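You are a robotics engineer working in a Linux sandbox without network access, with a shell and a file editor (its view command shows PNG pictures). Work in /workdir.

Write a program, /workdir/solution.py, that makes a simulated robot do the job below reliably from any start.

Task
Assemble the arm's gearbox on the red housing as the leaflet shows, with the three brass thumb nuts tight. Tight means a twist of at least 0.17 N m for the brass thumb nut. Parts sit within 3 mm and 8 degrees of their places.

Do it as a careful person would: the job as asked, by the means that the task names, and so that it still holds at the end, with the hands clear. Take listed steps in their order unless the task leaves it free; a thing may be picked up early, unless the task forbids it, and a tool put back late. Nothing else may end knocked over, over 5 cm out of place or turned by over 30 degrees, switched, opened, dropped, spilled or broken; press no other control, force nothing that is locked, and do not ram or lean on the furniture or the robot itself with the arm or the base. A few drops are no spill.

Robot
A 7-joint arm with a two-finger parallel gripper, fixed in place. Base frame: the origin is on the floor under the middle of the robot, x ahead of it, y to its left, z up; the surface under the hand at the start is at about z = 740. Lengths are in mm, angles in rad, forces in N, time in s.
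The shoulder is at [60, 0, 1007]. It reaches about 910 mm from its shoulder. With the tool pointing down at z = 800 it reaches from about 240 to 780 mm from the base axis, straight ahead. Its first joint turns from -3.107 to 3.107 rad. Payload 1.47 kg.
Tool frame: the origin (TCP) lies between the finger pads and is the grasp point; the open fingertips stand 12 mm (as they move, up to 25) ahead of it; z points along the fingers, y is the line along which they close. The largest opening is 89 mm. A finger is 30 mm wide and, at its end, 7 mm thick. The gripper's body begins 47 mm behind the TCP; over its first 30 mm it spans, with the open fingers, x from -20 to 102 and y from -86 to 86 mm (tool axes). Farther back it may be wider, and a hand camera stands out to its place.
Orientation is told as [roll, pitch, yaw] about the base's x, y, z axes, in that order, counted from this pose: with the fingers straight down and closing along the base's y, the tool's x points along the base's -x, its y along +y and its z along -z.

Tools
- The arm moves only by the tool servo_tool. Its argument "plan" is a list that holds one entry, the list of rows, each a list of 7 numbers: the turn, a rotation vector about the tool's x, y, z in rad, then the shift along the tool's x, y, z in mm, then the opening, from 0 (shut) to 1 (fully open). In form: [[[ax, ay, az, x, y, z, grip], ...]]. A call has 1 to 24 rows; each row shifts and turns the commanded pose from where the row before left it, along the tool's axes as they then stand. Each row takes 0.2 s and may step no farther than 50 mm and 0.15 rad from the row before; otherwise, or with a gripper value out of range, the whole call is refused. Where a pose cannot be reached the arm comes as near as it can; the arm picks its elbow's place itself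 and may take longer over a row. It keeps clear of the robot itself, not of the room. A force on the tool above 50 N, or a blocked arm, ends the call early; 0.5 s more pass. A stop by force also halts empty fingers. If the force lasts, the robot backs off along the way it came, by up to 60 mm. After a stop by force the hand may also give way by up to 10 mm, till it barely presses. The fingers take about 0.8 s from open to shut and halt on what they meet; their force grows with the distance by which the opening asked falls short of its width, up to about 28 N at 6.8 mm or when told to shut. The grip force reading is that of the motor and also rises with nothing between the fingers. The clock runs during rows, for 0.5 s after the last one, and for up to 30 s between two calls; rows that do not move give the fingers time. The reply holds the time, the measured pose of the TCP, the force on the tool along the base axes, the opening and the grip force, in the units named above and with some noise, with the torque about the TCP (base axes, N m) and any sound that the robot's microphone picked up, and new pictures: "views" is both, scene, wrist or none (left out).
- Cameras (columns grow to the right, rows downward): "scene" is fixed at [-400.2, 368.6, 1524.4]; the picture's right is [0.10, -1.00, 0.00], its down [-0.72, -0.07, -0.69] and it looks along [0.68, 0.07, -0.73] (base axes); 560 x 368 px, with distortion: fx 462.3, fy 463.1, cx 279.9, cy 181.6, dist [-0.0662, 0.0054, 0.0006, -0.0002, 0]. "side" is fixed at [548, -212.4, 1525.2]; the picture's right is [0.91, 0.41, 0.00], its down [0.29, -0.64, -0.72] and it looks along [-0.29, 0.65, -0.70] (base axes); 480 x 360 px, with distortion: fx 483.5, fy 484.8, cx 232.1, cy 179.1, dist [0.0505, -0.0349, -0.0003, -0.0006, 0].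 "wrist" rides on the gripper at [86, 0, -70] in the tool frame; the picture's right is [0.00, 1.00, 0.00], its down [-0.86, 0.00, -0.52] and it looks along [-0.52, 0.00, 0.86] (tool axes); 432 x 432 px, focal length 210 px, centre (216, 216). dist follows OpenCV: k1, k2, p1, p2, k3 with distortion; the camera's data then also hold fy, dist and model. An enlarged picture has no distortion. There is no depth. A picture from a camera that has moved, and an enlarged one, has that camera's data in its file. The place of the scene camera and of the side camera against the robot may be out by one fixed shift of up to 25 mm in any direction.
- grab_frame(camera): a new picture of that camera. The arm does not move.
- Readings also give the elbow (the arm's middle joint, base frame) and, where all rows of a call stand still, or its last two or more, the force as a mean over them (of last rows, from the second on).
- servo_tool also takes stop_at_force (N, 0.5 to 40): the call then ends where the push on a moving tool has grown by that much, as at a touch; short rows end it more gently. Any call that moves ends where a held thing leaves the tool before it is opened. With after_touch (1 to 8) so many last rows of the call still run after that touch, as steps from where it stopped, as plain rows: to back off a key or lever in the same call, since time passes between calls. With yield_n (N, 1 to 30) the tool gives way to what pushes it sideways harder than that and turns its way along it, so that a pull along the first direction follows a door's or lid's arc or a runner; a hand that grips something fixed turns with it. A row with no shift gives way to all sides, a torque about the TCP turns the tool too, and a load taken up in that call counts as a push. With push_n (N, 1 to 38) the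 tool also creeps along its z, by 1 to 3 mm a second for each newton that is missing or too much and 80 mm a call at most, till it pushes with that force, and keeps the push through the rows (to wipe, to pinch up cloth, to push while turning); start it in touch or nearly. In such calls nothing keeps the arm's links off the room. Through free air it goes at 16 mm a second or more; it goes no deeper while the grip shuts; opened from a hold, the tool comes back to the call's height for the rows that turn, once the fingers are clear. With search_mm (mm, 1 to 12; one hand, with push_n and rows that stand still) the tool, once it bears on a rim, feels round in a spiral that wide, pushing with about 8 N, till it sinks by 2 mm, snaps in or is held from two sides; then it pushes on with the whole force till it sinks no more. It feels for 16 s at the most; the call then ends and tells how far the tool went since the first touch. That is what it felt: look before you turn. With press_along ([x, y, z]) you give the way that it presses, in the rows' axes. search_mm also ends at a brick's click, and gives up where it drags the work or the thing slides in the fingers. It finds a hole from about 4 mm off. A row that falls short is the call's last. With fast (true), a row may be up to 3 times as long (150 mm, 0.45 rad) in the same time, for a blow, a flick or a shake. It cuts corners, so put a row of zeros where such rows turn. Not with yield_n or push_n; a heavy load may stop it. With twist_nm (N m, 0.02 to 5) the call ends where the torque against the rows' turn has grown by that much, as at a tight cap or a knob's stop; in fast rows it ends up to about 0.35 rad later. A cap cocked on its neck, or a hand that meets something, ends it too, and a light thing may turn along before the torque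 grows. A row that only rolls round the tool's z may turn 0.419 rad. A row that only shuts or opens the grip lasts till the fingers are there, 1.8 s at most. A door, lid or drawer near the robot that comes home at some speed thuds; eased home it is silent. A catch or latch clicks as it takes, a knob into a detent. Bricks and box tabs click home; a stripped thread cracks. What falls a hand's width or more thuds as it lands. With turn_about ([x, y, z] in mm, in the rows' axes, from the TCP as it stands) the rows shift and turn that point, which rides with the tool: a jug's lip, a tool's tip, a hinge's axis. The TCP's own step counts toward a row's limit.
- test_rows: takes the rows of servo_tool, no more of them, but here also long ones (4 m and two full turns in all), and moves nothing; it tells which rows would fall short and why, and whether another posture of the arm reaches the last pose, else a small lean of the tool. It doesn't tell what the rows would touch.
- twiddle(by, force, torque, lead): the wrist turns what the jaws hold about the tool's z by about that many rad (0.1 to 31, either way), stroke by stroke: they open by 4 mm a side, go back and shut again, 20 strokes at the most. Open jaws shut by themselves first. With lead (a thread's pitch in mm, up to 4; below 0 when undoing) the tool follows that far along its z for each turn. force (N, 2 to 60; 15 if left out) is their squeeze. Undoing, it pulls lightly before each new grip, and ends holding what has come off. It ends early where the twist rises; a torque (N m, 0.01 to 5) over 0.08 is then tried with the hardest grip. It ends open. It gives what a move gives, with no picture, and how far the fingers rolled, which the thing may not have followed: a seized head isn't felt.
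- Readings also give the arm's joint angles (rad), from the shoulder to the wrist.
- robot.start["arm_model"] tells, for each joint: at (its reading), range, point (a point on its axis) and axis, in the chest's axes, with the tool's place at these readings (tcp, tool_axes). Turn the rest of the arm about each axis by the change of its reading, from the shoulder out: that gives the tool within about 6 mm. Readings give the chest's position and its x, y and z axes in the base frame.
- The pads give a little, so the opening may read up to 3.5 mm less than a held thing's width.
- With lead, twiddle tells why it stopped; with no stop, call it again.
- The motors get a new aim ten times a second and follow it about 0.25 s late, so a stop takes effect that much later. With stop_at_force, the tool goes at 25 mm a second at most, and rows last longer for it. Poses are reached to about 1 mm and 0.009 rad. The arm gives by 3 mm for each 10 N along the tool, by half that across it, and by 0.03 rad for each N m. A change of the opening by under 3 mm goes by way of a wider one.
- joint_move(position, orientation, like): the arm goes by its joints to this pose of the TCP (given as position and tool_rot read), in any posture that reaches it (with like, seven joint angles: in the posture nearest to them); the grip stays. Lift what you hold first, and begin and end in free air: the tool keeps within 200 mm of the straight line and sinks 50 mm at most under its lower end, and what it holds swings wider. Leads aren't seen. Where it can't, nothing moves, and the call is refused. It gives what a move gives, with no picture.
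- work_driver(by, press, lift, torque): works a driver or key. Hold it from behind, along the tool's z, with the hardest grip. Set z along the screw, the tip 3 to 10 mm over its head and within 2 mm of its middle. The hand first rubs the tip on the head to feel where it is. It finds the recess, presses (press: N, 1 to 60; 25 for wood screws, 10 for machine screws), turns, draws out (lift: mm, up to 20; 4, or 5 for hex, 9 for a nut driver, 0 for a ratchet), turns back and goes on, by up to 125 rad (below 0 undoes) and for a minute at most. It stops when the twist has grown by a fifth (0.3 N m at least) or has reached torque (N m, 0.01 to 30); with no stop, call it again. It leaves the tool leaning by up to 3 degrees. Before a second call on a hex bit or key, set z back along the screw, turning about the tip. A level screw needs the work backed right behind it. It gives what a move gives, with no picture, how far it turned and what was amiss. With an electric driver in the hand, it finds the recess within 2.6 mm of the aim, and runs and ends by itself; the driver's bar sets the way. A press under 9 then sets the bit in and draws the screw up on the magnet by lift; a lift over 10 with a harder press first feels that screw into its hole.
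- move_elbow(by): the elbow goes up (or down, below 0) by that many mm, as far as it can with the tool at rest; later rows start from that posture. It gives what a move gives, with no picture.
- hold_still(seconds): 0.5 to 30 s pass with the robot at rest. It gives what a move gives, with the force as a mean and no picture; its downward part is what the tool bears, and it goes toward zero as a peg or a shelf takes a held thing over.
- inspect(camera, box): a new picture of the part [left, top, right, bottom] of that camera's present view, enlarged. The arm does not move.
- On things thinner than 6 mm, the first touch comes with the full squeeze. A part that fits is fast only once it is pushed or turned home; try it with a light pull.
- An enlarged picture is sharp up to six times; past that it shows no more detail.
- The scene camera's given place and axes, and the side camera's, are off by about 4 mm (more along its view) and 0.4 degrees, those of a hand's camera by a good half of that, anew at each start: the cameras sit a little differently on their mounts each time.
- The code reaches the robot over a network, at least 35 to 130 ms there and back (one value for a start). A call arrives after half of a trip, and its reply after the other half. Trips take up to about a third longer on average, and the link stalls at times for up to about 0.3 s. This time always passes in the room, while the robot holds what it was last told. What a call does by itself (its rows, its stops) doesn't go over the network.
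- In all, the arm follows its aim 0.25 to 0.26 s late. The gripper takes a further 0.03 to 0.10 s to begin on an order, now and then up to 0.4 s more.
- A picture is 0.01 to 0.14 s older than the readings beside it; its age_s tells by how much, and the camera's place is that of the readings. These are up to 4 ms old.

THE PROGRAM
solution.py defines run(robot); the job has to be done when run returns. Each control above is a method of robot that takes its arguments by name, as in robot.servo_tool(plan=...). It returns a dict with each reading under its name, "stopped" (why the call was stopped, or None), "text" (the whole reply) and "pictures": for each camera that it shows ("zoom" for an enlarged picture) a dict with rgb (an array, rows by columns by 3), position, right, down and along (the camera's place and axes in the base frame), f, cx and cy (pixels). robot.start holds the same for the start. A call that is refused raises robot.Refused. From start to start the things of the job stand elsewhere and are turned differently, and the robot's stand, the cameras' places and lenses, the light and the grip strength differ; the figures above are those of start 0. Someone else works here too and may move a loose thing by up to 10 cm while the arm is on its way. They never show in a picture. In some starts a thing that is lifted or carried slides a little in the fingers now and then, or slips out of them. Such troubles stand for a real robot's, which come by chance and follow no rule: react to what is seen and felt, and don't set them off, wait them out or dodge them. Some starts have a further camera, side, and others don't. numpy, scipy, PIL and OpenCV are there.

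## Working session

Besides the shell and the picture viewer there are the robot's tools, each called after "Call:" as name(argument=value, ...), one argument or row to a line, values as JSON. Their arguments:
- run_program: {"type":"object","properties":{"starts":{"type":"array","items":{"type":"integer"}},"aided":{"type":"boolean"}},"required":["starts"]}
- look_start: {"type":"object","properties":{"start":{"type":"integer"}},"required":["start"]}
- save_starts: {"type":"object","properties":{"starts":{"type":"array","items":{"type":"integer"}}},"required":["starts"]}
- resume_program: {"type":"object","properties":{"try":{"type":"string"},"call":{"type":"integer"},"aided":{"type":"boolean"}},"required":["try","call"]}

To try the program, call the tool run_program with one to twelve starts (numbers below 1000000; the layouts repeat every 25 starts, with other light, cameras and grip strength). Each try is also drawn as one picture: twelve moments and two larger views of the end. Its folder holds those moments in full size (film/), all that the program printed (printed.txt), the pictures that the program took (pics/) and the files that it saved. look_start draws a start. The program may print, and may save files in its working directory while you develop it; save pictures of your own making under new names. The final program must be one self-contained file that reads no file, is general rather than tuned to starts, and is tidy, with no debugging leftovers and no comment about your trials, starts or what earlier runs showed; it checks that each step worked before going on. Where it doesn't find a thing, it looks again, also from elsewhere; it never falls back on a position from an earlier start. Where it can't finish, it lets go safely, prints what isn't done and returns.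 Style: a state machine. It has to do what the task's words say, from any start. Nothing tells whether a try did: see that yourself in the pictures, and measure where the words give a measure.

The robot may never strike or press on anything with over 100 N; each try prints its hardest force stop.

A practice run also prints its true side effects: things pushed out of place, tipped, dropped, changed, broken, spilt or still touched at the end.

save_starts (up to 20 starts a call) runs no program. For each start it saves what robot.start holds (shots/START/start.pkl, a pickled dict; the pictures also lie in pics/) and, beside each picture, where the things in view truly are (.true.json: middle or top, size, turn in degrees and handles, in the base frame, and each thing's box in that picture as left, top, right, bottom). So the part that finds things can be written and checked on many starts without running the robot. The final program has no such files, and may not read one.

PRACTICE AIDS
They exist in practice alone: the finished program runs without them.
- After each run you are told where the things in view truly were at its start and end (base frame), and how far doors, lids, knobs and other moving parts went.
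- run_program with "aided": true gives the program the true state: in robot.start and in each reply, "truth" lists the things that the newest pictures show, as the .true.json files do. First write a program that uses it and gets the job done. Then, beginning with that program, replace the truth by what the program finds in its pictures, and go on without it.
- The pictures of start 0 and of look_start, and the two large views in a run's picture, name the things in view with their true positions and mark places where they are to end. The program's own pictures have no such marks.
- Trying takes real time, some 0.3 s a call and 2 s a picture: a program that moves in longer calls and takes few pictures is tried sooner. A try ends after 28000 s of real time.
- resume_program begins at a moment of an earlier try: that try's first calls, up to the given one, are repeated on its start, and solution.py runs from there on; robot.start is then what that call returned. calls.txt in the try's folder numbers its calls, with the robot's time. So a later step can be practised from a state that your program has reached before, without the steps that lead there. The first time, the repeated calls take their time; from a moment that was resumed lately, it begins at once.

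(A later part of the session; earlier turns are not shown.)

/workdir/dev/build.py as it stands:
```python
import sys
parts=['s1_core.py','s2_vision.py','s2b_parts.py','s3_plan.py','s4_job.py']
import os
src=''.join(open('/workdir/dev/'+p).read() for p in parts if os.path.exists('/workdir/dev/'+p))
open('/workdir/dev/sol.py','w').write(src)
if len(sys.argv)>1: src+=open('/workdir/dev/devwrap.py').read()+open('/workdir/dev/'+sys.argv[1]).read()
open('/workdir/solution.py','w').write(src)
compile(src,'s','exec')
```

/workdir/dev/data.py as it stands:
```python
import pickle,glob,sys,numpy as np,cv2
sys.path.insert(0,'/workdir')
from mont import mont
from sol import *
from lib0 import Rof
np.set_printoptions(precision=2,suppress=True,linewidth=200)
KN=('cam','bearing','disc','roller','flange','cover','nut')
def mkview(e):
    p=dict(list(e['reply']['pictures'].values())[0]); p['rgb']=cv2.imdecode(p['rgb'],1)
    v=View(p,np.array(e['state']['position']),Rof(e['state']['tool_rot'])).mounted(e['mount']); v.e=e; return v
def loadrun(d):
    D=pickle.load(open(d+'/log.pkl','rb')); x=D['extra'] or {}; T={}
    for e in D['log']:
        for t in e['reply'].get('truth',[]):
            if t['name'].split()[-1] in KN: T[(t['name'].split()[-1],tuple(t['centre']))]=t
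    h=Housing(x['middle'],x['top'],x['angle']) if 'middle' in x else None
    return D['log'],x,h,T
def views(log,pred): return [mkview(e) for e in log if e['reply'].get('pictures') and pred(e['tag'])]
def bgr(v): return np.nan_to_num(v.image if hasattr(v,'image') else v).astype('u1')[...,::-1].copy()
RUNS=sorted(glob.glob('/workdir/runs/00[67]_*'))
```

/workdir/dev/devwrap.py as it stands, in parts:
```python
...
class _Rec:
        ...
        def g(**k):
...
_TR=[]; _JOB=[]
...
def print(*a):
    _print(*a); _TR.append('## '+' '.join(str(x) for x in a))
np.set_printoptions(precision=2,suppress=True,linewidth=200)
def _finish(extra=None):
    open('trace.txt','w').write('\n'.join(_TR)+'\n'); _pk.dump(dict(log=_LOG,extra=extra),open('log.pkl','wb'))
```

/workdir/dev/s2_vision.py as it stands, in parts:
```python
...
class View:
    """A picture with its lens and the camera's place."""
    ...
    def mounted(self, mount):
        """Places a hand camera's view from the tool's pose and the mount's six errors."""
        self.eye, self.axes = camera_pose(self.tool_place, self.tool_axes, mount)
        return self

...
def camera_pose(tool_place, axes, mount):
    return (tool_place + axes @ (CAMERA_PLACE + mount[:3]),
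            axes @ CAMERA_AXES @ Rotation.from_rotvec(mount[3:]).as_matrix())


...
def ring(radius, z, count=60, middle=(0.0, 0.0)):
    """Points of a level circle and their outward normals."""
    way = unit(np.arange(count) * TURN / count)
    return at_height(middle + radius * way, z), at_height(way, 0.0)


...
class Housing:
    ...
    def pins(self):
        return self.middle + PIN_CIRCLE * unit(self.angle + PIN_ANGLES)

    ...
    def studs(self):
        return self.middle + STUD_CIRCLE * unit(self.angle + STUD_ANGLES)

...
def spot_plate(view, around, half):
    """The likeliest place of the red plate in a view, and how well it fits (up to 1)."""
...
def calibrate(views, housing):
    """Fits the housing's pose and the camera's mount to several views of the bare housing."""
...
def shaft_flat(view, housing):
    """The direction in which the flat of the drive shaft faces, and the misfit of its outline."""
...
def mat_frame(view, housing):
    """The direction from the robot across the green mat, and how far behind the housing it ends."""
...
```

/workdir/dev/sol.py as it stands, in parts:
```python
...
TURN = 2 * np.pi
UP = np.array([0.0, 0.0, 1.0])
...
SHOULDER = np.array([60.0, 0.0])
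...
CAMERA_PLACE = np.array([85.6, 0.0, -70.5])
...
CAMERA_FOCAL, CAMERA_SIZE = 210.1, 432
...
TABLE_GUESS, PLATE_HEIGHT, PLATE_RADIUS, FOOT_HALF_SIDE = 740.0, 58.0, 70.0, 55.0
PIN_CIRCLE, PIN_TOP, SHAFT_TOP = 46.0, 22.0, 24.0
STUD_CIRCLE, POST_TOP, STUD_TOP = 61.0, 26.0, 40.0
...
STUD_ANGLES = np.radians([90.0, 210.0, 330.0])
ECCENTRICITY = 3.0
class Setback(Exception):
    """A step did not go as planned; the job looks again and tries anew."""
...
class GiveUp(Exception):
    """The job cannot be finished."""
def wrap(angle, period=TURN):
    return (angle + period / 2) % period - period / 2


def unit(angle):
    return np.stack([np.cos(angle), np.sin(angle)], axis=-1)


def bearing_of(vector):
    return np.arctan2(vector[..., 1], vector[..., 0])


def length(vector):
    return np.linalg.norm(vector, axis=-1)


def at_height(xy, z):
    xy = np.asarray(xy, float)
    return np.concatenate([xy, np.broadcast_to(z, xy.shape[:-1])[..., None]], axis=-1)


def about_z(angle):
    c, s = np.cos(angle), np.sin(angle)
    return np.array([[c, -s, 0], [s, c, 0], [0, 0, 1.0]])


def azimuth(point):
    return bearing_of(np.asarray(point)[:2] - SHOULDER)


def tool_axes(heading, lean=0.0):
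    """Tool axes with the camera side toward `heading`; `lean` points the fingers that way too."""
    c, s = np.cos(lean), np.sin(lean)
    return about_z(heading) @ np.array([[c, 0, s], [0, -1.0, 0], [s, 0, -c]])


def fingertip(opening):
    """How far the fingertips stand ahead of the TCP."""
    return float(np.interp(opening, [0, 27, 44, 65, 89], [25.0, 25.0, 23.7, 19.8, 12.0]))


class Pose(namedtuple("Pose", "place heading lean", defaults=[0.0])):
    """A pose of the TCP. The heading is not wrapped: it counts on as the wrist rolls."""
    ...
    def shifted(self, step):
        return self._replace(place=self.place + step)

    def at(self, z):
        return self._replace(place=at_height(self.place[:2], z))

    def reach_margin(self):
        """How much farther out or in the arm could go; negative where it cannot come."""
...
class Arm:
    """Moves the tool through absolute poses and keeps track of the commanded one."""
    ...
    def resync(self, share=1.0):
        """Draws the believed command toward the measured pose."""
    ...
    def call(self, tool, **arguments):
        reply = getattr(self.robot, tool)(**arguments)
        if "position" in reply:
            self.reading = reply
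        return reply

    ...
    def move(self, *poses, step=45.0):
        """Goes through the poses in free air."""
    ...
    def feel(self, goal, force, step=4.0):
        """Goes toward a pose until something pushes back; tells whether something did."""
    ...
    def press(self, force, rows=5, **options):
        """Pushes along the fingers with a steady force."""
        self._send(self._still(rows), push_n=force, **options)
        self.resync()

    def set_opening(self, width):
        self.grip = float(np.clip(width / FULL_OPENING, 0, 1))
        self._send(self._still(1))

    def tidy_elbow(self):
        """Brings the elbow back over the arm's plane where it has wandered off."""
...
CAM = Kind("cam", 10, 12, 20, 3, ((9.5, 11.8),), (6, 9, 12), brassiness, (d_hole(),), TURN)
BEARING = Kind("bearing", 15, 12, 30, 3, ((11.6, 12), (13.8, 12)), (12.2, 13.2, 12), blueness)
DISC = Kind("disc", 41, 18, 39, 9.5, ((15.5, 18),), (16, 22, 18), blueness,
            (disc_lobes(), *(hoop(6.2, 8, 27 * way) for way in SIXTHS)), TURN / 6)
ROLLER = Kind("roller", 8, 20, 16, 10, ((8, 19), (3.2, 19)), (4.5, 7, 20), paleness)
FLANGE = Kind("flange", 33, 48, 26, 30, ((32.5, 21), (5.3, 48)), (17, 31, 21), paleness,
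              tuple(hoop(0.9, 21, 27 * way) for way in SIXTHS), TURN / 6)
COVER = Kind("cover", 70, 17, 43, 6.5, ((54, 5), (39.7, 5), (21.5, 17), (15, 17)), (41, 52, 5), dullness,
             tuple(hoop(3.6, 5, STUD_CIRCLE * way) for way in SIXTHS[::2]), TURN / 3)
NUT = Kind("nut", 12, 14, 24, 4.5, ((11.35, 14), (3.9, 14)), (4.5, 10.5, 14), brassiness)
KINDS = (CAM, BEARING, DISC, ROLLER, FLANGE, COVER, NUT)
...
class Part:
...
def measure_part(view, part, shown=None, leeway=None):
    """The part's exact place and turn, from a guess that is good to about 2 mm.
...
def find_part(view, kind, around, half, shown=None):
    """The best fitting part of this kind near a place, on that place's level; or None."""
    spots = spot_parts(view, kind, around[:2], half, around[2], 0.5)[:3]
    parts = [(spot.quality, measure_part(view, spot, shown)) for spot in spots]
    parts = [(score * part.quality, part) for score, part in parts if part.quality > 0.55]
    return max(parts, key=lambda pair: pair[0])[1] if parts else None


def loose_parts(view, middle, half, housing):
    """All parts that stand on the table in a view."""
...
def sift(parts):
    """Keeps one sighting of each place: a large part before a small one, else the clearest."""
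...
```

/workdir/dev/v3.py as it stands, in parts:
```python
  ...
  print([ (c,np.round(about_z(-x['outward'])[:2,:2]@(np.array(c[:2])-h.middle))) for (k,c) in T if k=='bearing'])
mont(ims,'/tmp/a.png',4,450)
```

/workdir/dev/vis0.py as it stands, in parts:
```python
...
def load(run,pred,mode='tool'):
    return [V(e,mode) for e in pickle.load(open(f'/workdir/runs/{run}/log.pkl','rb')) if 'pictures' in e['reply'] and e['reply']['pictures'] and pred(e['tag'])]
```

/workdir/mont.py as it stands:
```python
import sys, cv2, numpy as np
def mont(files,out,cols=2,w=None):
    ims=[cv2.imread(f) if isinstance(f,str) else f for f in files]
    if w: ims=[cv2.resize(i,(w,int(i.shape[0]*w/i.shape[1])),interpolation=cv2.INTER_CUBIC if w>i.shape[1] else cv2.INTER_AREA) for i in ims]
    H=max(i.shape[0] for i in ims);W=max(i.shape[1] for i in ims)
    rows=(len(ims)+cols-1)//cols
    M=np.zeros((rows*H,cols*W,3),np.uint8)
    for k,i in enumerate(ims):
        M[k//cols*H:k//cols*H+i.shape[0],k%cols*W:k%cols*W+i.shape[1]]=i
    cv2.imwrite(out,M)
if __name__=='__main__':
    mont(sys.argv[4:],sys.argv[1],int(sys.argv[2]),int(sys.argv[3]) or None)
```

```bash
cd /workdir/dev && cat > s3_plan.py <<'E'


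# ---------------------------------------------------------------- where the hand may go

PAD_HALF_WIDTH = 15.5
HEADINGS = np.array(sorted(np.arange(-48, 49) * 0.05, key=abs))


def camera_at(eye, heading, lean=0.0):
    """The pose that puts the hand camera at `eye`."""
    return Pose(eye - tool_axes(heading, lean) @ CAMERA_PLACE, heading, lean)


def overhead_pose(target, height):
    """A pose that shows the target clear of the fingers, from as nearly above it as the arm allows."""
    heading = azimuth(target)
    out = length(target[:2] - SHOULDER)
    for shift in sorted(range(-400, 401, 10), key=abs):
        eye = at_height(SHOULDER + (out + shift) * unit(heading), target[2] + height)
        for lean in np.clip(0.3 - np.arctan2(shift, height) + np.array([0.0, 0.15]), 0.0, 0.9):
            pose = camera_at(eye, heading, lean)
            if pose.reach_margin() > 0:
                return pose
    raise Setback("no pose shows that place")


def hand_points(narrow, wide):
    """Points all over the hand, in the tool's axes, while its opening stays between two widths.
    The body is taken a few mm larger than it is."""
    inner, outer = narrow / 2, wide / 2
    fingers = [(-15.5, 15.5, inner, outer + 7, -13, 25, 4), (-8, 8, inner, outer + 14, -20, 17, 4),
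               (-15, 15, inner, outer + 15, -45, -13, 8), (-9, 9, inner, outer + 52, -47, -19, 10)]
    body = [(-24, 24, 0, 60, -62, -44, 12), (-42, 42, 0, 56, -80, -56, 14), (20, 106, 0, 22, -100, -47, 12),
            (-60, 45, 0, 48, -125, -76, 16), (-50, 50, 0, 50, -230, -125, 25)]
    clouds = []
    for *limits, spacing in fingers + body:
        lines = [np.linspace(a, b, 1 + int(np.ceil((b - a) / spacing))) for a, b in zip(limits[::2], limits[1::2])]
        grid = np.stack(np.meshgrid(*lines), axis=-1).reshape(-1, 3)
        clouds.append(grid[(grid == limits[::2]).sum(axis=1) + (grid == limits[1::2]).sum(axis=1) >= 2])
    half = np.concatenate(clouds)
    return np.concatenate([half, half * [1, -1, 1]])


def part_columns(part):
    """Upright cylinders (x, y, radius, top) that hold the part."""
    kind, (x, y, z) = part.kind, part.place
    hub = [(x, y, kind.waist / 2, z + kind.height)]
    if kind is COVER:
        lugs = part.place[:2] + STUD_CIRCLE * unit(part.turn + np.arange(3) * TURN / 3)
        return hub + [(x, y, 54, z + 5)] + [(*lug, 9, z + 5) for lug in lugs]
    return hub + [(x, y, kind.radius, z + kind.face[2])] * (kind is FLANGE) + [(x, y, kind.radius, z + 8)] * (kind is DISC)


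class Room:
    """What the hand has to keep clear of: the table, the housing, other parts and the leaflet,
    which leans back from somewhere behind the mat."""

    def __init__(self, housing, outward, parts):
        self.housing, self.outward = housing, unit(outward)
        top = housing.top
        corners = housing.middle + (FOOT_HALF_SIDE - 8) * np.sqrt(2) * unit(housing.angle + (np.arange(4) + 0.5) * TURN / 4)
        self.columns = np.array(
            [(*housing.middle, PLATE_RADIUS, top), (*housing.middle, 4, top + SHAFT_TOP)]
            + [(*corner, 10, housing.table + 8) for corner in corners]
            + [(*pin, 3, top + PIN_TOP) for pin in housing.pins]
            + [(*stud, radius, top + z) for stud in housing.studs for radius, z in ((5.8, POST_TOP), (3, STUD_TOP))]
            + [column for part in parts for column in part_columns(part)])

    def behind(self, points):
        return (points[..., :2] - self.housing.middle) @ self.outward

    def clearance(self, pose, hand, focus):
        """The least gap between the hand and the room, when it works at the place `focus`."""
        points = pose.place + hand @ pose.axes.T
        columns = self.columns[length(self.columns[:, :2] - focus[:2]) < 230 + self.columns[:, 2]]
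        rise = points[:, 2] - self.housing.table
        gaps = [(max(150.0, self.behind(focus) + 35) + 0.33 * rise - self.behind(points)).min(),
                rise[hand[:, 2] < -15].min() - 5]
        low = points[points[:, 2] < columns[:, 3].max(initial=0) + 15][:, None]
        beside = length(low[..., :2] - columns[:, :2]) - columns[:, 2]
        return min(*gaps, np.maximum(beside, low[..., 2] - columns[:, 3]).min(initial=15))

    def free_radius(self, place):
        return (length(self.columns[:, :2] - place[:2]) - self.columns[:, 2]).min()


@dataclass
class Grasp:
    pose: Pose
    opening: float
    aside: float

    @property
    def square(self):
        """Whether the part will sit on the tool's axis, as the assembly needs it."""
        return self.pose.lean == 0 and self.aside == 0


def grasp_pose(part, heading, lean, aside):
    """The pose in which the part's axis crosses the pads' ends, `aside` from their middle."""
    kind = part.kind
    lowest = kind.tips if lean == 0 or kind.radius > 30 else 2.0
    rise = lowest + PAD_HALF_WIDTH * abs(np.sin(lean)) + aside * np.sin(lean)
    return Pose(part.place + rise * UP - tool_axes(heading, lean) @ [aside, 0, fingertip(kind.waist)], heading, lean)


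def plan_grasp(part, room, styles=None):
    """The best way to grip a part: square if possible, else off the pads' middle or leaning."""
    if styles is None:
        styles = [(0.0, aside) for aside in (0.0, 5.0, -5.0, 9.0, -9.0)]
        styles += [(lean, -np.sign(lean) * min(12.0, PAD_HALF_WIDTH - 2.5 / np.sin(abs(lean))))
                   for lean in (0.2, -0.2, 0.35, -0.35, 0.5, 0.65, 0.8, 0.95)]
    for lean, aside in styles:
        for spare in (16.0, 9.0):
            opening = part.kind.waist + spare
            hand = hand_points(part.kind.waist, opening)
            best, best_merit = None, -np.inf
            for turn in HEADINGS[np.round(HEADINGS * 20) % 2 == 0]:
                pose = grasp_pose(part, azimuth(part.place) + turn, lean, aside)
                if 12 - 2 * abs(turn) > best_merit and min(pose.reach_margin(), pose.shifted(125 * UP).reach_margin()) > 0:
                    gap = room.clearance(pose, hand, part.place)
                    if gap > 2.5 and min(gap, 12) - 2 * abs(turn) > best_merit:
                        best, best_merit = pose, min(gap, 12) - 2 * abs(turn)
            if best is not None:
                return Grasp(best, opening, aside)
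    return None


def plan_rest(part, room, style):
    """A free place on the mat where a part held in this style can be set down and gripped squarely."""
    housing, ahead = room.housing, room.outward
    places = [at_height(housing.middle + a * ahead + b * np.array([-ahead[1], ahead[0]]), housing.table)
              for a in range(-170, 91, 20) for b in range(-260, 261, 20)]
    for margin in (35, 20, 8):
        roomy = [place for place in places if room.free_radius(place) > part.kind.radius + margin
                 and length(place[:2] - housing.middle) > 125 and 300 < length(place[:2] - SHOULDER) < 640]
        for place in sorted(roomy, key=lambda place: length(place - part.place))[:40]:
            resting = Part(part.kind, place, part.turn)
            grasp = plan_grasp(resting, room, [style])
            if grasp and plan_grasp(resting, room, [(0.0, 0.0)]):
                return resting, grasp
    return None, None
E
cat > s4_job.py <<'E'


# ---------------------------------------------------------------- the job

@dataclass
class Step:
    """A part to be fitted. Heights are those of its underside over the red plate."""
    kind: Kind
    number: int
    entry: float   # where it first meets what it goes onto
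    seat: float    # where it rests in the end


STEPS = [Step(CAM, 0, SHAFT_TOP, 0.0), Step(BEARING, 0, 12.0, 0.0), Step(DISC, 0, 12.0, 0.0),
         *(Step(ROLLER, k, PIN_TOP, 0.0) for k in range(7)),
         Step(FLANGE, 0, 8.0, 1.0), Step(COVER, 0, STUD_TOP, POST_TOP),
         *(Step(NUT, k, STUD_TOP, POST_TOP + 5) for k in range(3))]


class Job:
    """The state machine. Each state is a method that returns the next state."""

    def __init__(self, robot):
        self.arm = Arm(robot)
        self.mount = np.zeros(6)
        self.housing = None
        self.loose = []      # parts seen on the table
        self.fitted = {}     # the part in its seat, for each step that is done
        self.part = None     # the part being worked on
        self.held = None     # that part in the tool's axes, while it is in the fingers

    def run(self):
        state = self.find_housing
        while state:
            print(state.__name__)
            state = state()

    # ---- helpers

    @property
    def step(self):
        return STEPS[len(self.fitted)]

    @property
    def room(self):
        others = [part for part in self.loose if part is not self.part] + list(self.fitted.values())
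        return Room(self.housing, self.outward, others)

    def snap(self, target=None, half=None):
        """A picture of the hand camera: all of it, or enlarged round a target."""
        arm = self.arm
        if target is None:
            picture = arm.call("grab_frame", camera="wrist")["pictures"]["wrist"]
        else:
            eye, axes = camera_pose(arm.place, arm.axes, self.mount)
            corners = (target + ring(half, 0.0, 16)[0] - eye) @ axes
            pixels = CAMERA_SIZE / 2 + CAMERA_FOCAL * corners[:, :2] / np.maximum(corners[:, 2:], 1.0)
            side = int(np.clip(np.ptp(pixels, axis=0).max(), 72, CAMERA_SIZE))
            left, top = np.clip((pixels.min(axis=0) + pixels.max(axis=0) - side) / 2, 0, CAMERA_SIZE - side)
            box = [int(left), int(top), int(left) + side, int(top) + side]
            picture = arm.call("inspect", camera="wrist", box=box)["pictures"]["zoom"]
        return View(picture, arm.place, arm.axes).mounted(self.mount)

    def travel(self, goal):
        """Goes to a pose by a way that keeps the fingers and their load above the gearbox."""
        arm = self.arm
        floor = self.housing.top + 60 + 25 + (self.part.kind.tips if self.held else 0)
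        here = arm.pose
        if length(goal.place[:2] - here.place[:2]) < 3 and abs(goal.heading - here.heading) < 0.1:
            return arm.move(goal)
        way = [here.at(floor)] if here.place[2] < floor - 2 else []
        arm.move(*way, goal.at(max(floor, goal.place[2])))
        if not self.held:
            arm.tidy_elbow()
        if goal.place[2] < floor:
            arm.move(goal)

    def look_down(self, kind, place):
        """A close picture of a place from nearly straight above."""
        eye = at_height(place[:2], max(self.housing.table + 232, place[2] + 170))
        heading = azimuth(place)
        away = place[:2] - self.housing.middle
        if PLATE_RADIUS < length(away) < 95 + kind.radius:
            eye[:2] += 25 * away / length(away)
        eye[:2] += max(0.0, kind.radius - 35) * unit(heading)
        pose = camera_at(eye, heading)
        self.travel(pose if pose.reach_margin() > 0 else overhead_pose(place, 240))
        return self.snap(place + kind.face[2] * UP, kind.radius + 14)

    def clear_of_fingers(self, view):
        """A test for the points that the fingers do not hide from the hand camera."""
        width = self.arm.width

        def shown(points):
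            shares = np.linspace(0, 0.6, 25)[:, None, None]
            x, y, z = np.moveaxis((points + shares * (view.eye - points) - view.tool_place) @ view.tool_axes, -1, 0)
            return ~((np.abs(x) < 17) & (z < 26) & (np.abs(np.abs(y) - width / 2 - 8) < 9)).any(axis=0)
        return shown

    def note(self, parts):
        """Enters new sightings in the list of loose parts."""
        for part in sift(parts):
            self.loose = [other for other in self.loose
                          if length(other.place - part.place) > 0.7 * (part.kind.radius + other.kind.radius)] + [part]

    # ---- finding things

    def find_housing(self):
        arm = self.arm
        views = [View(picture) for picture in arm.robot.start["pictures"].values()]
        guesses = sorted((spot_plate(view, SHOULDER + [200, 0], 750) for view in views), key=lambda g: -g[1])
        places = [place for place, score in guesses if score > 0.2]
        places += [SHOULDER + 520 * unit(angle) for angle in (0.5, 0.0, 1.0, -0.5, 1.5, -1.0, -1.5)]
        for place in places:
            for _ in range(2):
                arm.move(overhead_pose(at_height(place, TABLE_GUESS), 400))
                view = self.snap()
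                seen, score = spot_plate(view, place, 400)
                if score < 0.4:
                    break
                if score > 0.7 and length(seen - place) < 80:
                    self.housing = Housing(seen, TABLE_GUESS + PLATE_HEIGHT)
                    self.outward, _ = mat_frame(view, self.housing)
                    return self.measure_housing
                place = seen
        raise GiveUp("the red housing was not found")

    def measure_housing(self):
        arm, middle = self.arm, at_height(self.housing.middle, self.housing.top)
        views = []
        for turn, lean, back, height in ((0.0, 0.3, 0, 190), (1.0, 0.0, 70, 170), (2.0, -0.15, 70, 170),
                                         (0.7, 0.0, 10, 250), (-0.8, 0.3, -20, 180), (-2.0, 0.0, 50, 165),
                                         (-1.0, 0.0, 0, 165)):
            heading = azimuth(middle) + turn
            pose = camera_at(middle + at_height(back * unit(heading), height), heading, lean)
            if pose.reach_margin() > 0:
                arm.move(pose)
                views.append(self.snap(middle, 85))
        self.housing, self.mount = calibrate(views, self.housing)
        shaft = at_height(self.housing.middle, self.housing.top + SHAFT_TOP)
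        self.flat, _ = shaft_flat(self.snap(shaft, 10), self.housing)
        return self.survey

    def survey(self):
        ahead, left = unit(self.outward), unit(self.outward + np.pi / 2)
        parts = []
        for a, b in ((-100, -290), (100, -290), (100, -100), (100, 100), (100, 290), (-100, 290), (-100, 100), (-100, -100)):
            spot = at_height(self.housing.middle + a * ahead + b * left, self.housing.table)
            self.travel(overhead_pose(spot, 290))
            parts += loose_parts(self.snap(spot, 150), spot[:2], 170, self.housing)
        self.loose = sift(parts)
        return self.choose

    def choose(self):
        if len(self.fitted) == len(STEPS):
            return self.park
        parts = [part for part in self.loose if part.kind is self.step.kind]
        if not parts:
            raise GiveUp("none")
        self.part = min(parts, key=lambda part: length(part.place[:2] - self.housing.middle) - 100 * part.quality)
        return self.locate

    def locate(self):
        guess = self.part
        self.arm.set_opening(guess.kind.waist + 16)
        part = find_part(self.look_down(guess.kind, guess.place), guess.kind, guess.place, 8)
        self.loose.remove(guess)
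        if part is None:
            print("moved")
            self.note(loose_parts(self.snap(guess.place, 150), guess.place[:2], 150, self.housing))
            return self.choose
        self.part = part
        self.loose.append(part)
        return self.grip

    # ---- handling a part

    def grip(self):
        arm, part, kind = self.arm, self.part, self.part.kind
        self.grasp = grasp = plan_grasp(part, self.room)
        if grasp is None:
            raise GiveUp("no grasp")
        if abs(arm.width - grasp.opening) > 3:
            arm.set_opening(grasp.opening)
        self.travel(grasp.pose.shifted((kind.height - kind.tips + 20) * UP))
        view = self.snap(part.top, kind.radius + 14)
        seen = measure_part(view, part, self.clear_of_fingers(view), 0.1)
        print("hover", kind.name, grasp, seen.place - part.place, seen.quality)
        if seen.quality < 0.4 or length(seen.place - part.place) > 1.5:
            return self.locate
        if arm.feel(grasp.pose, 8):
            raise Setback("the fingers met something on the way down")
        arm.set_opening(0)
        if abs(arm.width - kind.waist + 1.5) > 3.5:
            raise Setback("the fingers did not close on the part")
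        self.loose.remove(part)
        offset = (part.place - arm.place) @ arm.axes * [1, 0, 1]
        self.held = Part(kind, offset, part.turn - bearing_of(arm.axes[:, 0]))
        self.first_seen = self.see_held()
        away = part.place[:2] - self.housing.middle
        slide = max(0.0, PLATE_RADIUS + kind.radius + 6 - length(away)) * at_height(away / length(away), 0.0)
        arm.move(arm.pose.shifted(4 * UP), arm.pose.shifted(22 * UP + slide), step=15)
        return self.carry if grasp.square else self.rest

    def see_held(self):
        """The held part as the camera shows it, in the tool's axes, if it is still at its height there."""
        arm, held = self.arm, self.held
        heading = bearing_of(arm.axes[:, 0])
        guess = Part(held.kind, arm.place + arm.axes @ held.place, heading + held.turn)
        view = self.snap(guess.top, held.kind.radius + 10)
        seen = measure_part(view, guess, self.clear_of_fingers(view), 0.15)
        seen = Part(held.kind, (seen.place - arm.place) @ arm.axes, seen.turn - heading, seen.quality)
        print("held", seen.place - held.place, np.degrees(seen.turn - held.turn).round(1), round(seen.quality, 2), arm.width)
        return seen

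    def rest(self):
        arm, held = self.arm, self.held
        resting, grasp = plan_rest(self.part, self.room, (self.grasp.pose.lean, self.grasp.aside))
        goal = grasp.pose._replace(place=resting.place - grasp.pose.axes @ held.place)
        self.travel(goal.shifted(8 * UP))
        self.see_held()
        arm.feel(goal.shifted(-2 * UP), 4, step=2)
        arm.set_opening(grasp.opening)
        resting.turn = goal.heading + held.turn
        self.held, self.part = None, resting
        self.loose.append(resting)
        arm.move(arm.pose.shifted((held.kind.height + 10) * UP))
        return self.locate

    def seat_of(self, step):
        """The part of this step as it is to sit."""
        housing, kind = self.housing, step.kind
        cam_turn = self.fitted[0].turn if self.fitted else self.flat
        place, turn = housing.middle, 0.0
        if kind in (CAM, BEARING, DISC):
            place = housing.middle + ECCENTRICITY * unit(cam_turn)
            turn = cam_turn if kind is CAM else housing.angle - wrap(cam_turn - housing.angle) / 6 + TURN / 12
        elif kind is ROLLER:
            place = housing.pins[step.number]
        elif kind is FLANGE:
            turn = self.fitted[2].turn
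        elif kind is COVER:
            turn = housing.angle + STUD_ANGLES[0]
        else:
            place = housing.studs[step.number]
        return Part(kind, at_height(place, housing.top + step.seat), turn)

    def carry(self):
        arm, held, step = self.arm, self.held, self.step
        self.seat = seat = self.seat_of(step)
        ahead = azimuth(seat.place)
        turns = [wrap(seat.turn - held.turn - ahead, held.kind.period)] if held.kind.period else HEADINGS
        poses = [Pose(seat.place - tool_axes(ahead + turn) @ held.place, ahead + turn) for turn in turns]
        room, hand = self.room, hand_points(held.kind.waist, held.kind.waist + 7)
        room.columns = room.columns[room.columns[:, 3] > seat.place[2] + held.kind.tips]
        self.goal = max(poses, key=lambda pose: min(room.clearance(pose, hand, seat.place), 6) - 0.5 * abs(pose.heading - ahead))
        self.travel(self.goal.shifted((max(step.entry, {CAM: 0, BEARING: 24, DISC: 24, FLANGE: 24, COVER: 50}.get(step.kind, 0)) - step.seat + 5) * UP))
        self.see_held()
        return self.insert

    def height(self):
        """Of the held part's underside over the red plate."""
        return (self.arm.place + self.arm.axes @ self.held.place)[2] - self.housing.top

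    def insert(self):
        arm, step = self.arm, self.step
        touched = arm.feel(self.goal.shifted(-3 * UP), 10, step=3)
        print("insert", step.kind.name, touched, round(self.height(), 1), arm.force, (arm.place - self.goal.place)[:2])
        if step.kind is NUT:
            return self.tighten
        if self.height() > step.seat + 2:
            arm.press(15, search_mm=4)
            print("search", round(self.height(), 1), arm.force, arm.reading["text"].split("\n")[-1])
        if self.height() > step.seat + 2:
            raise GiveUp("stuck")
        return self.release

    def tighten(self):
        arm = self.arm
        for _ in range(4):
            reply = arm.call("twiddle", by=31, force=20, torque=0.25, lead=1.0)
            print("twiddle", round(self.height(), 1), reply["stopped"], [l for l in reply["text"].split("\n") if ":" not in l[:16]])
            arm.resync()
            if self.height() < self.step.seat + 1:
                break
        return self.release

    def release(self):
        arm, seat = self.arm, self.seat
        arm.set_opening(seat.kind.waist + 7)
        self.held = None
        arm.move(arm.pose.at(self.housing.top + 90), step=20)
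        view = self.snap(seat.top, seat.kind.radius + 14)
        seen = find_part(view, seat.kind, seat.place, 8, self.clear_of_fingers(view))
        if seen is None:
            print("NOT SEEN")
            seen = seat
        print("seated", (seen.place - seat.place) @ arm.axes, np.degrees(wrap(seen.turn - seat.turn, seat.kind.period or TURN)).round(1), round(seen.quality, 2))
        if seat.kind.period:
            seat.turn += wrap(seen.turn - seat.turn, seat.kind.period)
        self.fitted[len(self.fitted)] = seat
        return self.choose

    def park(self):
        self.arm.move(self.arm.pose.shifted(100 * UP))
E
cat > d2.py <<'E'
def run(robot):
    rec=_Rec(robot); job=Job(rec); _JOB.append(job); ex={}
    state=job.find_housing
    try:
        while state:
            rec.tag=state.__name__+' '+(job.step.kind.name if len(job.fitted)<len(STEPS) else '')
            _TR.append('==== '+rec.tag)
            state=state()
    except Exception: print(rec.tag,_tb.format_exc()[-600:])
    finally:
        h=job.housing; ex.update(middle=h.middle,top=h.top,angle=h.angle,mount=job.mount,outward=job.outward,flat=job.flat)
        _finish(ex)
E
sed -i 's/_print(\*a); _TR/_TR/' devwrap.py && python3 build.py d2.py && cat > t3.py <<'E'
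from data import *
import time
K={k.name:k for k in KINDS}
for d in RUNS:
  log,x,h,T=loadrun(d); P=[Part(K[k],at_height(c[:2],h.table),np.radians(t['yaw']-30)) for (k,c),t in T.items()]
  for p in P:
    if p.kind is COVER:
      v=views(log,lambda t:t=='look cover')[0]; q=find_part(v,COVER,p.place,12); p.place,p.turn=q.place,q.turn
  out=[]; t0=time.time()
  for kind in KINDS:
    for p in [p for p in P if p.kind is kind]:
      P.remove(p); room=Room(h,x['outward'],P); g=plan_grasp(p,room)
      if g is None: out.append((kind.name,'NONE',int(length(p.place[:2]-h.middle)),int(length(p.place[:2]-SHOULDER))))
      elif not g.square:
        r,g2=plan_rest(p,room,(g.pose.lean,g.aside)); out.append((kind.name,g.pose.lean,round(g.aside),int(length(p.place[:2]-h.middle)),int(length(p.place[:2]-SHOULDER)),r is not None))
  print(d[-2:],round(time.time()-t0,1),out)
E
python3 t3.py
```

```text
25 0.6 [('bearing', 0.65, -11, 333, 824, True), ('nut', 0.0, -5, 94, 615, True)]
26 2.9 [('cam', 0.0, 5, 106, 476, True), ('roller', 0.0, -9, 87, 453, True), ('roller', 0.0, -9, 159, 656, True), ('nut', 'NONE', 82, 436)]
27 0.6 [('roller', 0.0, 5, 186, 699, True), ('roller', 0.35, -8, 314, 745, True), ('nut', 0.5, -10, 282, 779, True)]
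28 0.5 [('roller', 0.5, -10, 211, 755, True), ('nut', 0.2, -3, 220, 715, True), ('nut', 0.5, -10, 348, 794, True)]
29 2.1 [('bearing', 0.0, 5, 103, 466, True), ('roller', 0.5, -10, 280, 775, True), ('nut', 0.0, -5, 86, 580, True), ('nut', 'NONE', 89, 610)]
30 1.1 [('cam', 'NONE', 133, 775), ('bearing', 0.65, -11, 265, 817, True), ('roller', 0.2, -3, 238, 703, True), ('roller', 0.2, -3, 134, 716, True), ('cover', 0.0, 5, 285, 696, True), ('nut', 0.35, -8, 316, 773, True), ('nut', 0.65, -11, 233, 836, True)]
10 1.8 [('bearing', 'NONE', 106, 541)]
31 0.3 []
32 2.0 [('bearing', 'NONE', 110, 665), ('roller', 0.2, -3, 284, 737, True), ('roller', 0.0, 5, 88, 467, True), ('nut', 0.5, -10, 273, 765, True)]
33 4.0 [('cam', 'NONE', 109, 536), ('roller', 'NONE', 134, 550), ('roller', 0.35, -8, 123, 550, True)]
34 0.9 [('bearing', 0.2, -3, 275, 710, True), ('roller', -0.35, 8, 145, 737, True), ('nut', -0.35, 8, 173, 733, True), ('nut', 0.65, -11, 323, 827, True)]
36 3.6 [('bearing', 'NONE', 127, 493), ('roller', 0.0, -5, 149, 502, True), ('nut', 'NONE', 83, 291), ('nut', 0.0, -5, 245, 570, True)]
```

```bash
cd /workdir/dev && cat > t4.py <<'E'
from data import *
K={k.name:k for k in KINDS}; ims=[]
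for d in RUNS:
  log,x,h,T=loadrun(d); P=[Part(K[k],at_height(c[:2],h.table),np.radians(t['yaw']-30)) for (k,c),t in T.items()]
  for p in P:
    if p.kind is COVER:
      v=views(log,lambda t:t=='look cover')[0]; q=find_part(v,COVER,p.place,12); p.place,p.turn=q.place,q.turn
  for kind in KINDS:
    for p in [p for p in P if p.kind is kind]:
      P.remove(p); room=Room(h,x['outward'],P); g=plan_grasp(p,room)
      if g is None or (g.pose.lean<0):
        im=np.full((400,400,3),255,np.uint8); R=about_z(np.pi/2-azimuth(p.place))[:2,:2]
        f=lambda q: tuple(((R@(q[:2]-p.place[:2]))*[2,-2]+200).astype(int))
        for c in room.columns: cv2.circle(im,f(c),int(2*c[2]),(0,0,0),1); cv2.putText(im,str(int(c[3]-740)),f(c),0,0.4,(255,0,0))
        cv2.circle(im,(200,200),int(2*kind.radius),(0,0,255),2); cv2.putText(im,f'{d[-2:]} {kind.name} {room.behind(p.place):.0f} {length(p.place[:2]-SHOULDER):.0f}',(5,15),0,0.5,(0,0,255))
        cv2.rectangle(im,(0,0),(399,399),(0,0,0)); ims.append(im)
mont(ims,'/tmp/a.png',4)
E
python3 t4.py
```

```text
(no output)
```

View /tmp/a.png

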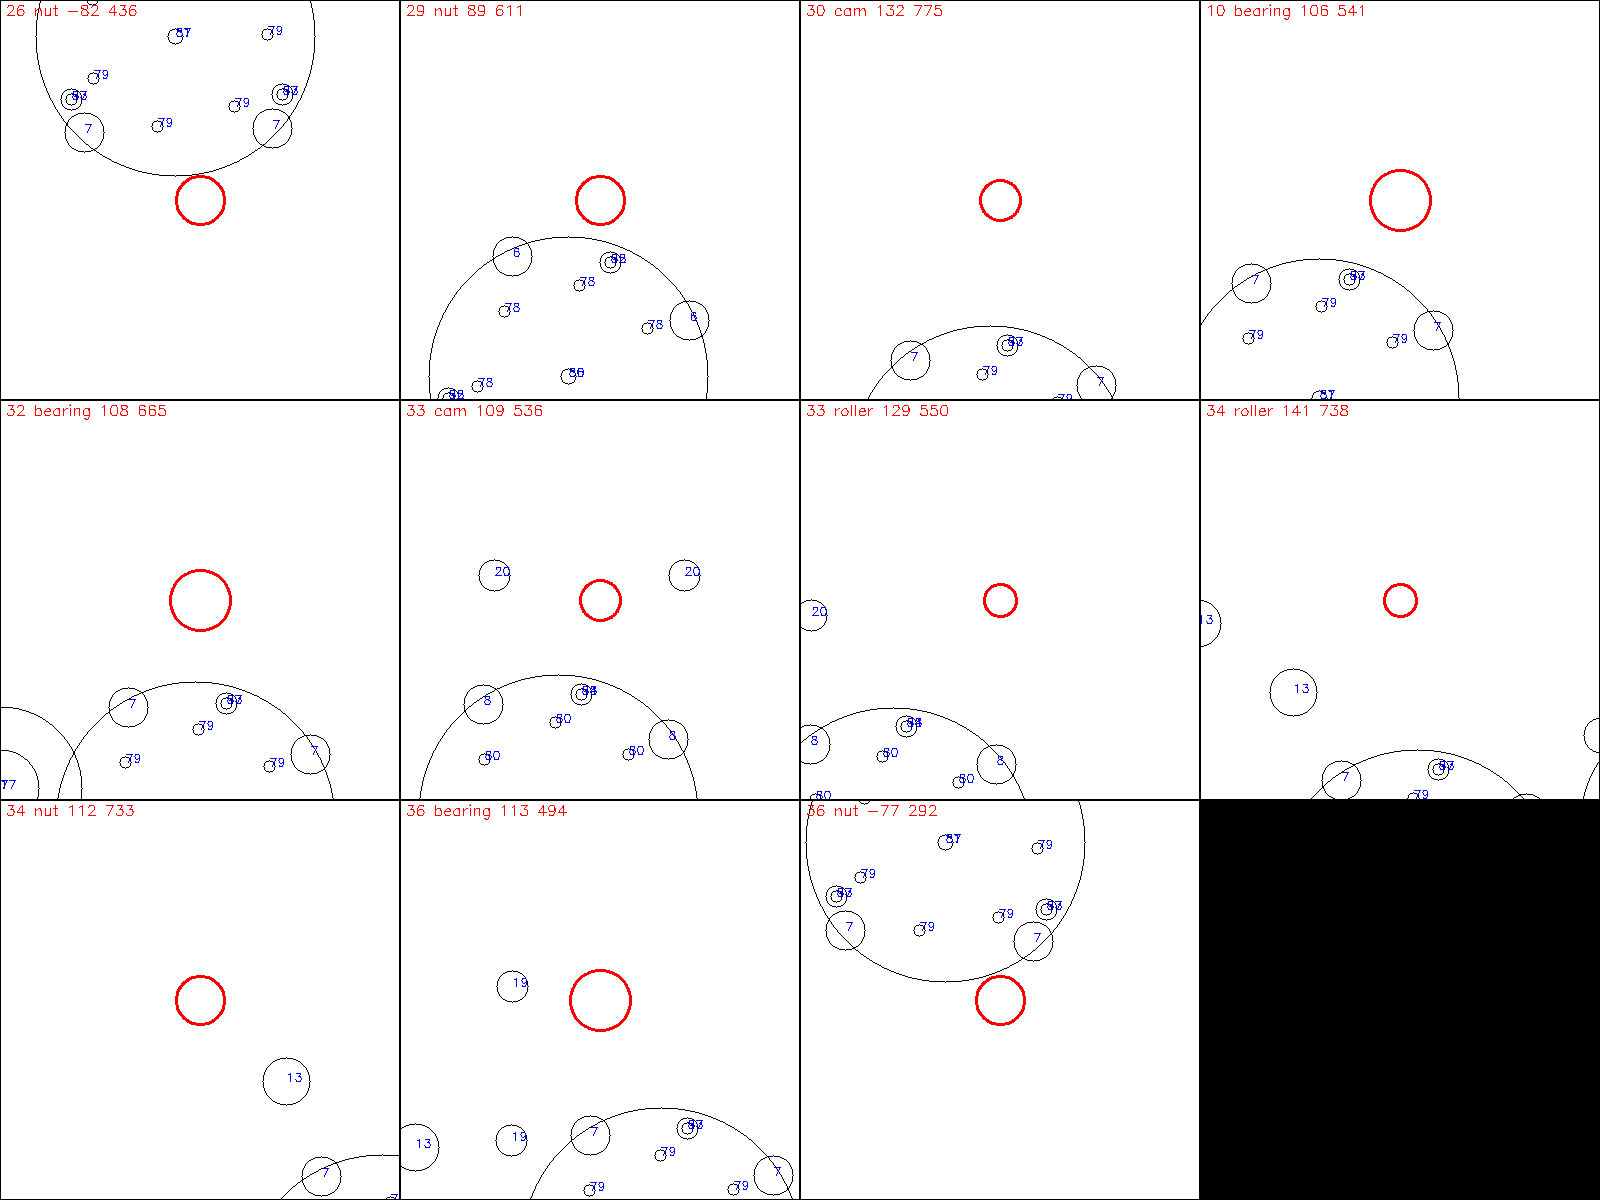

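```bash
cd /workdir/dev && cat > v5.py <<'E'
from data import *
ims=[]
for d in RUNS:
  log,x,h,T=loadrun(d); v=views(log,lambda t:t=='find')[-1]; im=bgr(v)
  L=[t for e in log for t in e['reply'].get('truth',[]) if t['name']=='leaflet'][0]
  R=about_z(np.radians(L['yaw']+90)); c=at_height(L['centre'][:2],740)
  for q in [(-96.5,-210,0),(-96.5,210,0),(0,210,265),(0,-210,265),(96.5,-210,0),(96.5,210,0)]: cv2.circle(im,tuple(v.pixels(c+R@q).astype(int)),3,(0,0,255),1)
  ims.append(im)
mont(ims,'/tmp/a.png',4,432)
S=pickle.load(open(glob.glob('/workdir/shots/0/start.pkl')[0],'rb'))
print([j['range'] for j in S['arm_model']['joints']] if isinstance(S['arm_model'],dict) else S['arm_model'])
E
python3 v5.py
```

```text
Traceback (most recent call last):
  File "/workdir/dev/v5.py", line 11, in <module>
    print([j['range'] for j in S['arm_model']['joints']] if isinstance(S['arm_model'],dict) else S['arm_model'])
                               ~~~~~~~~~~~~~~^^^^^^^^^^
KeyError: 'joints'
```

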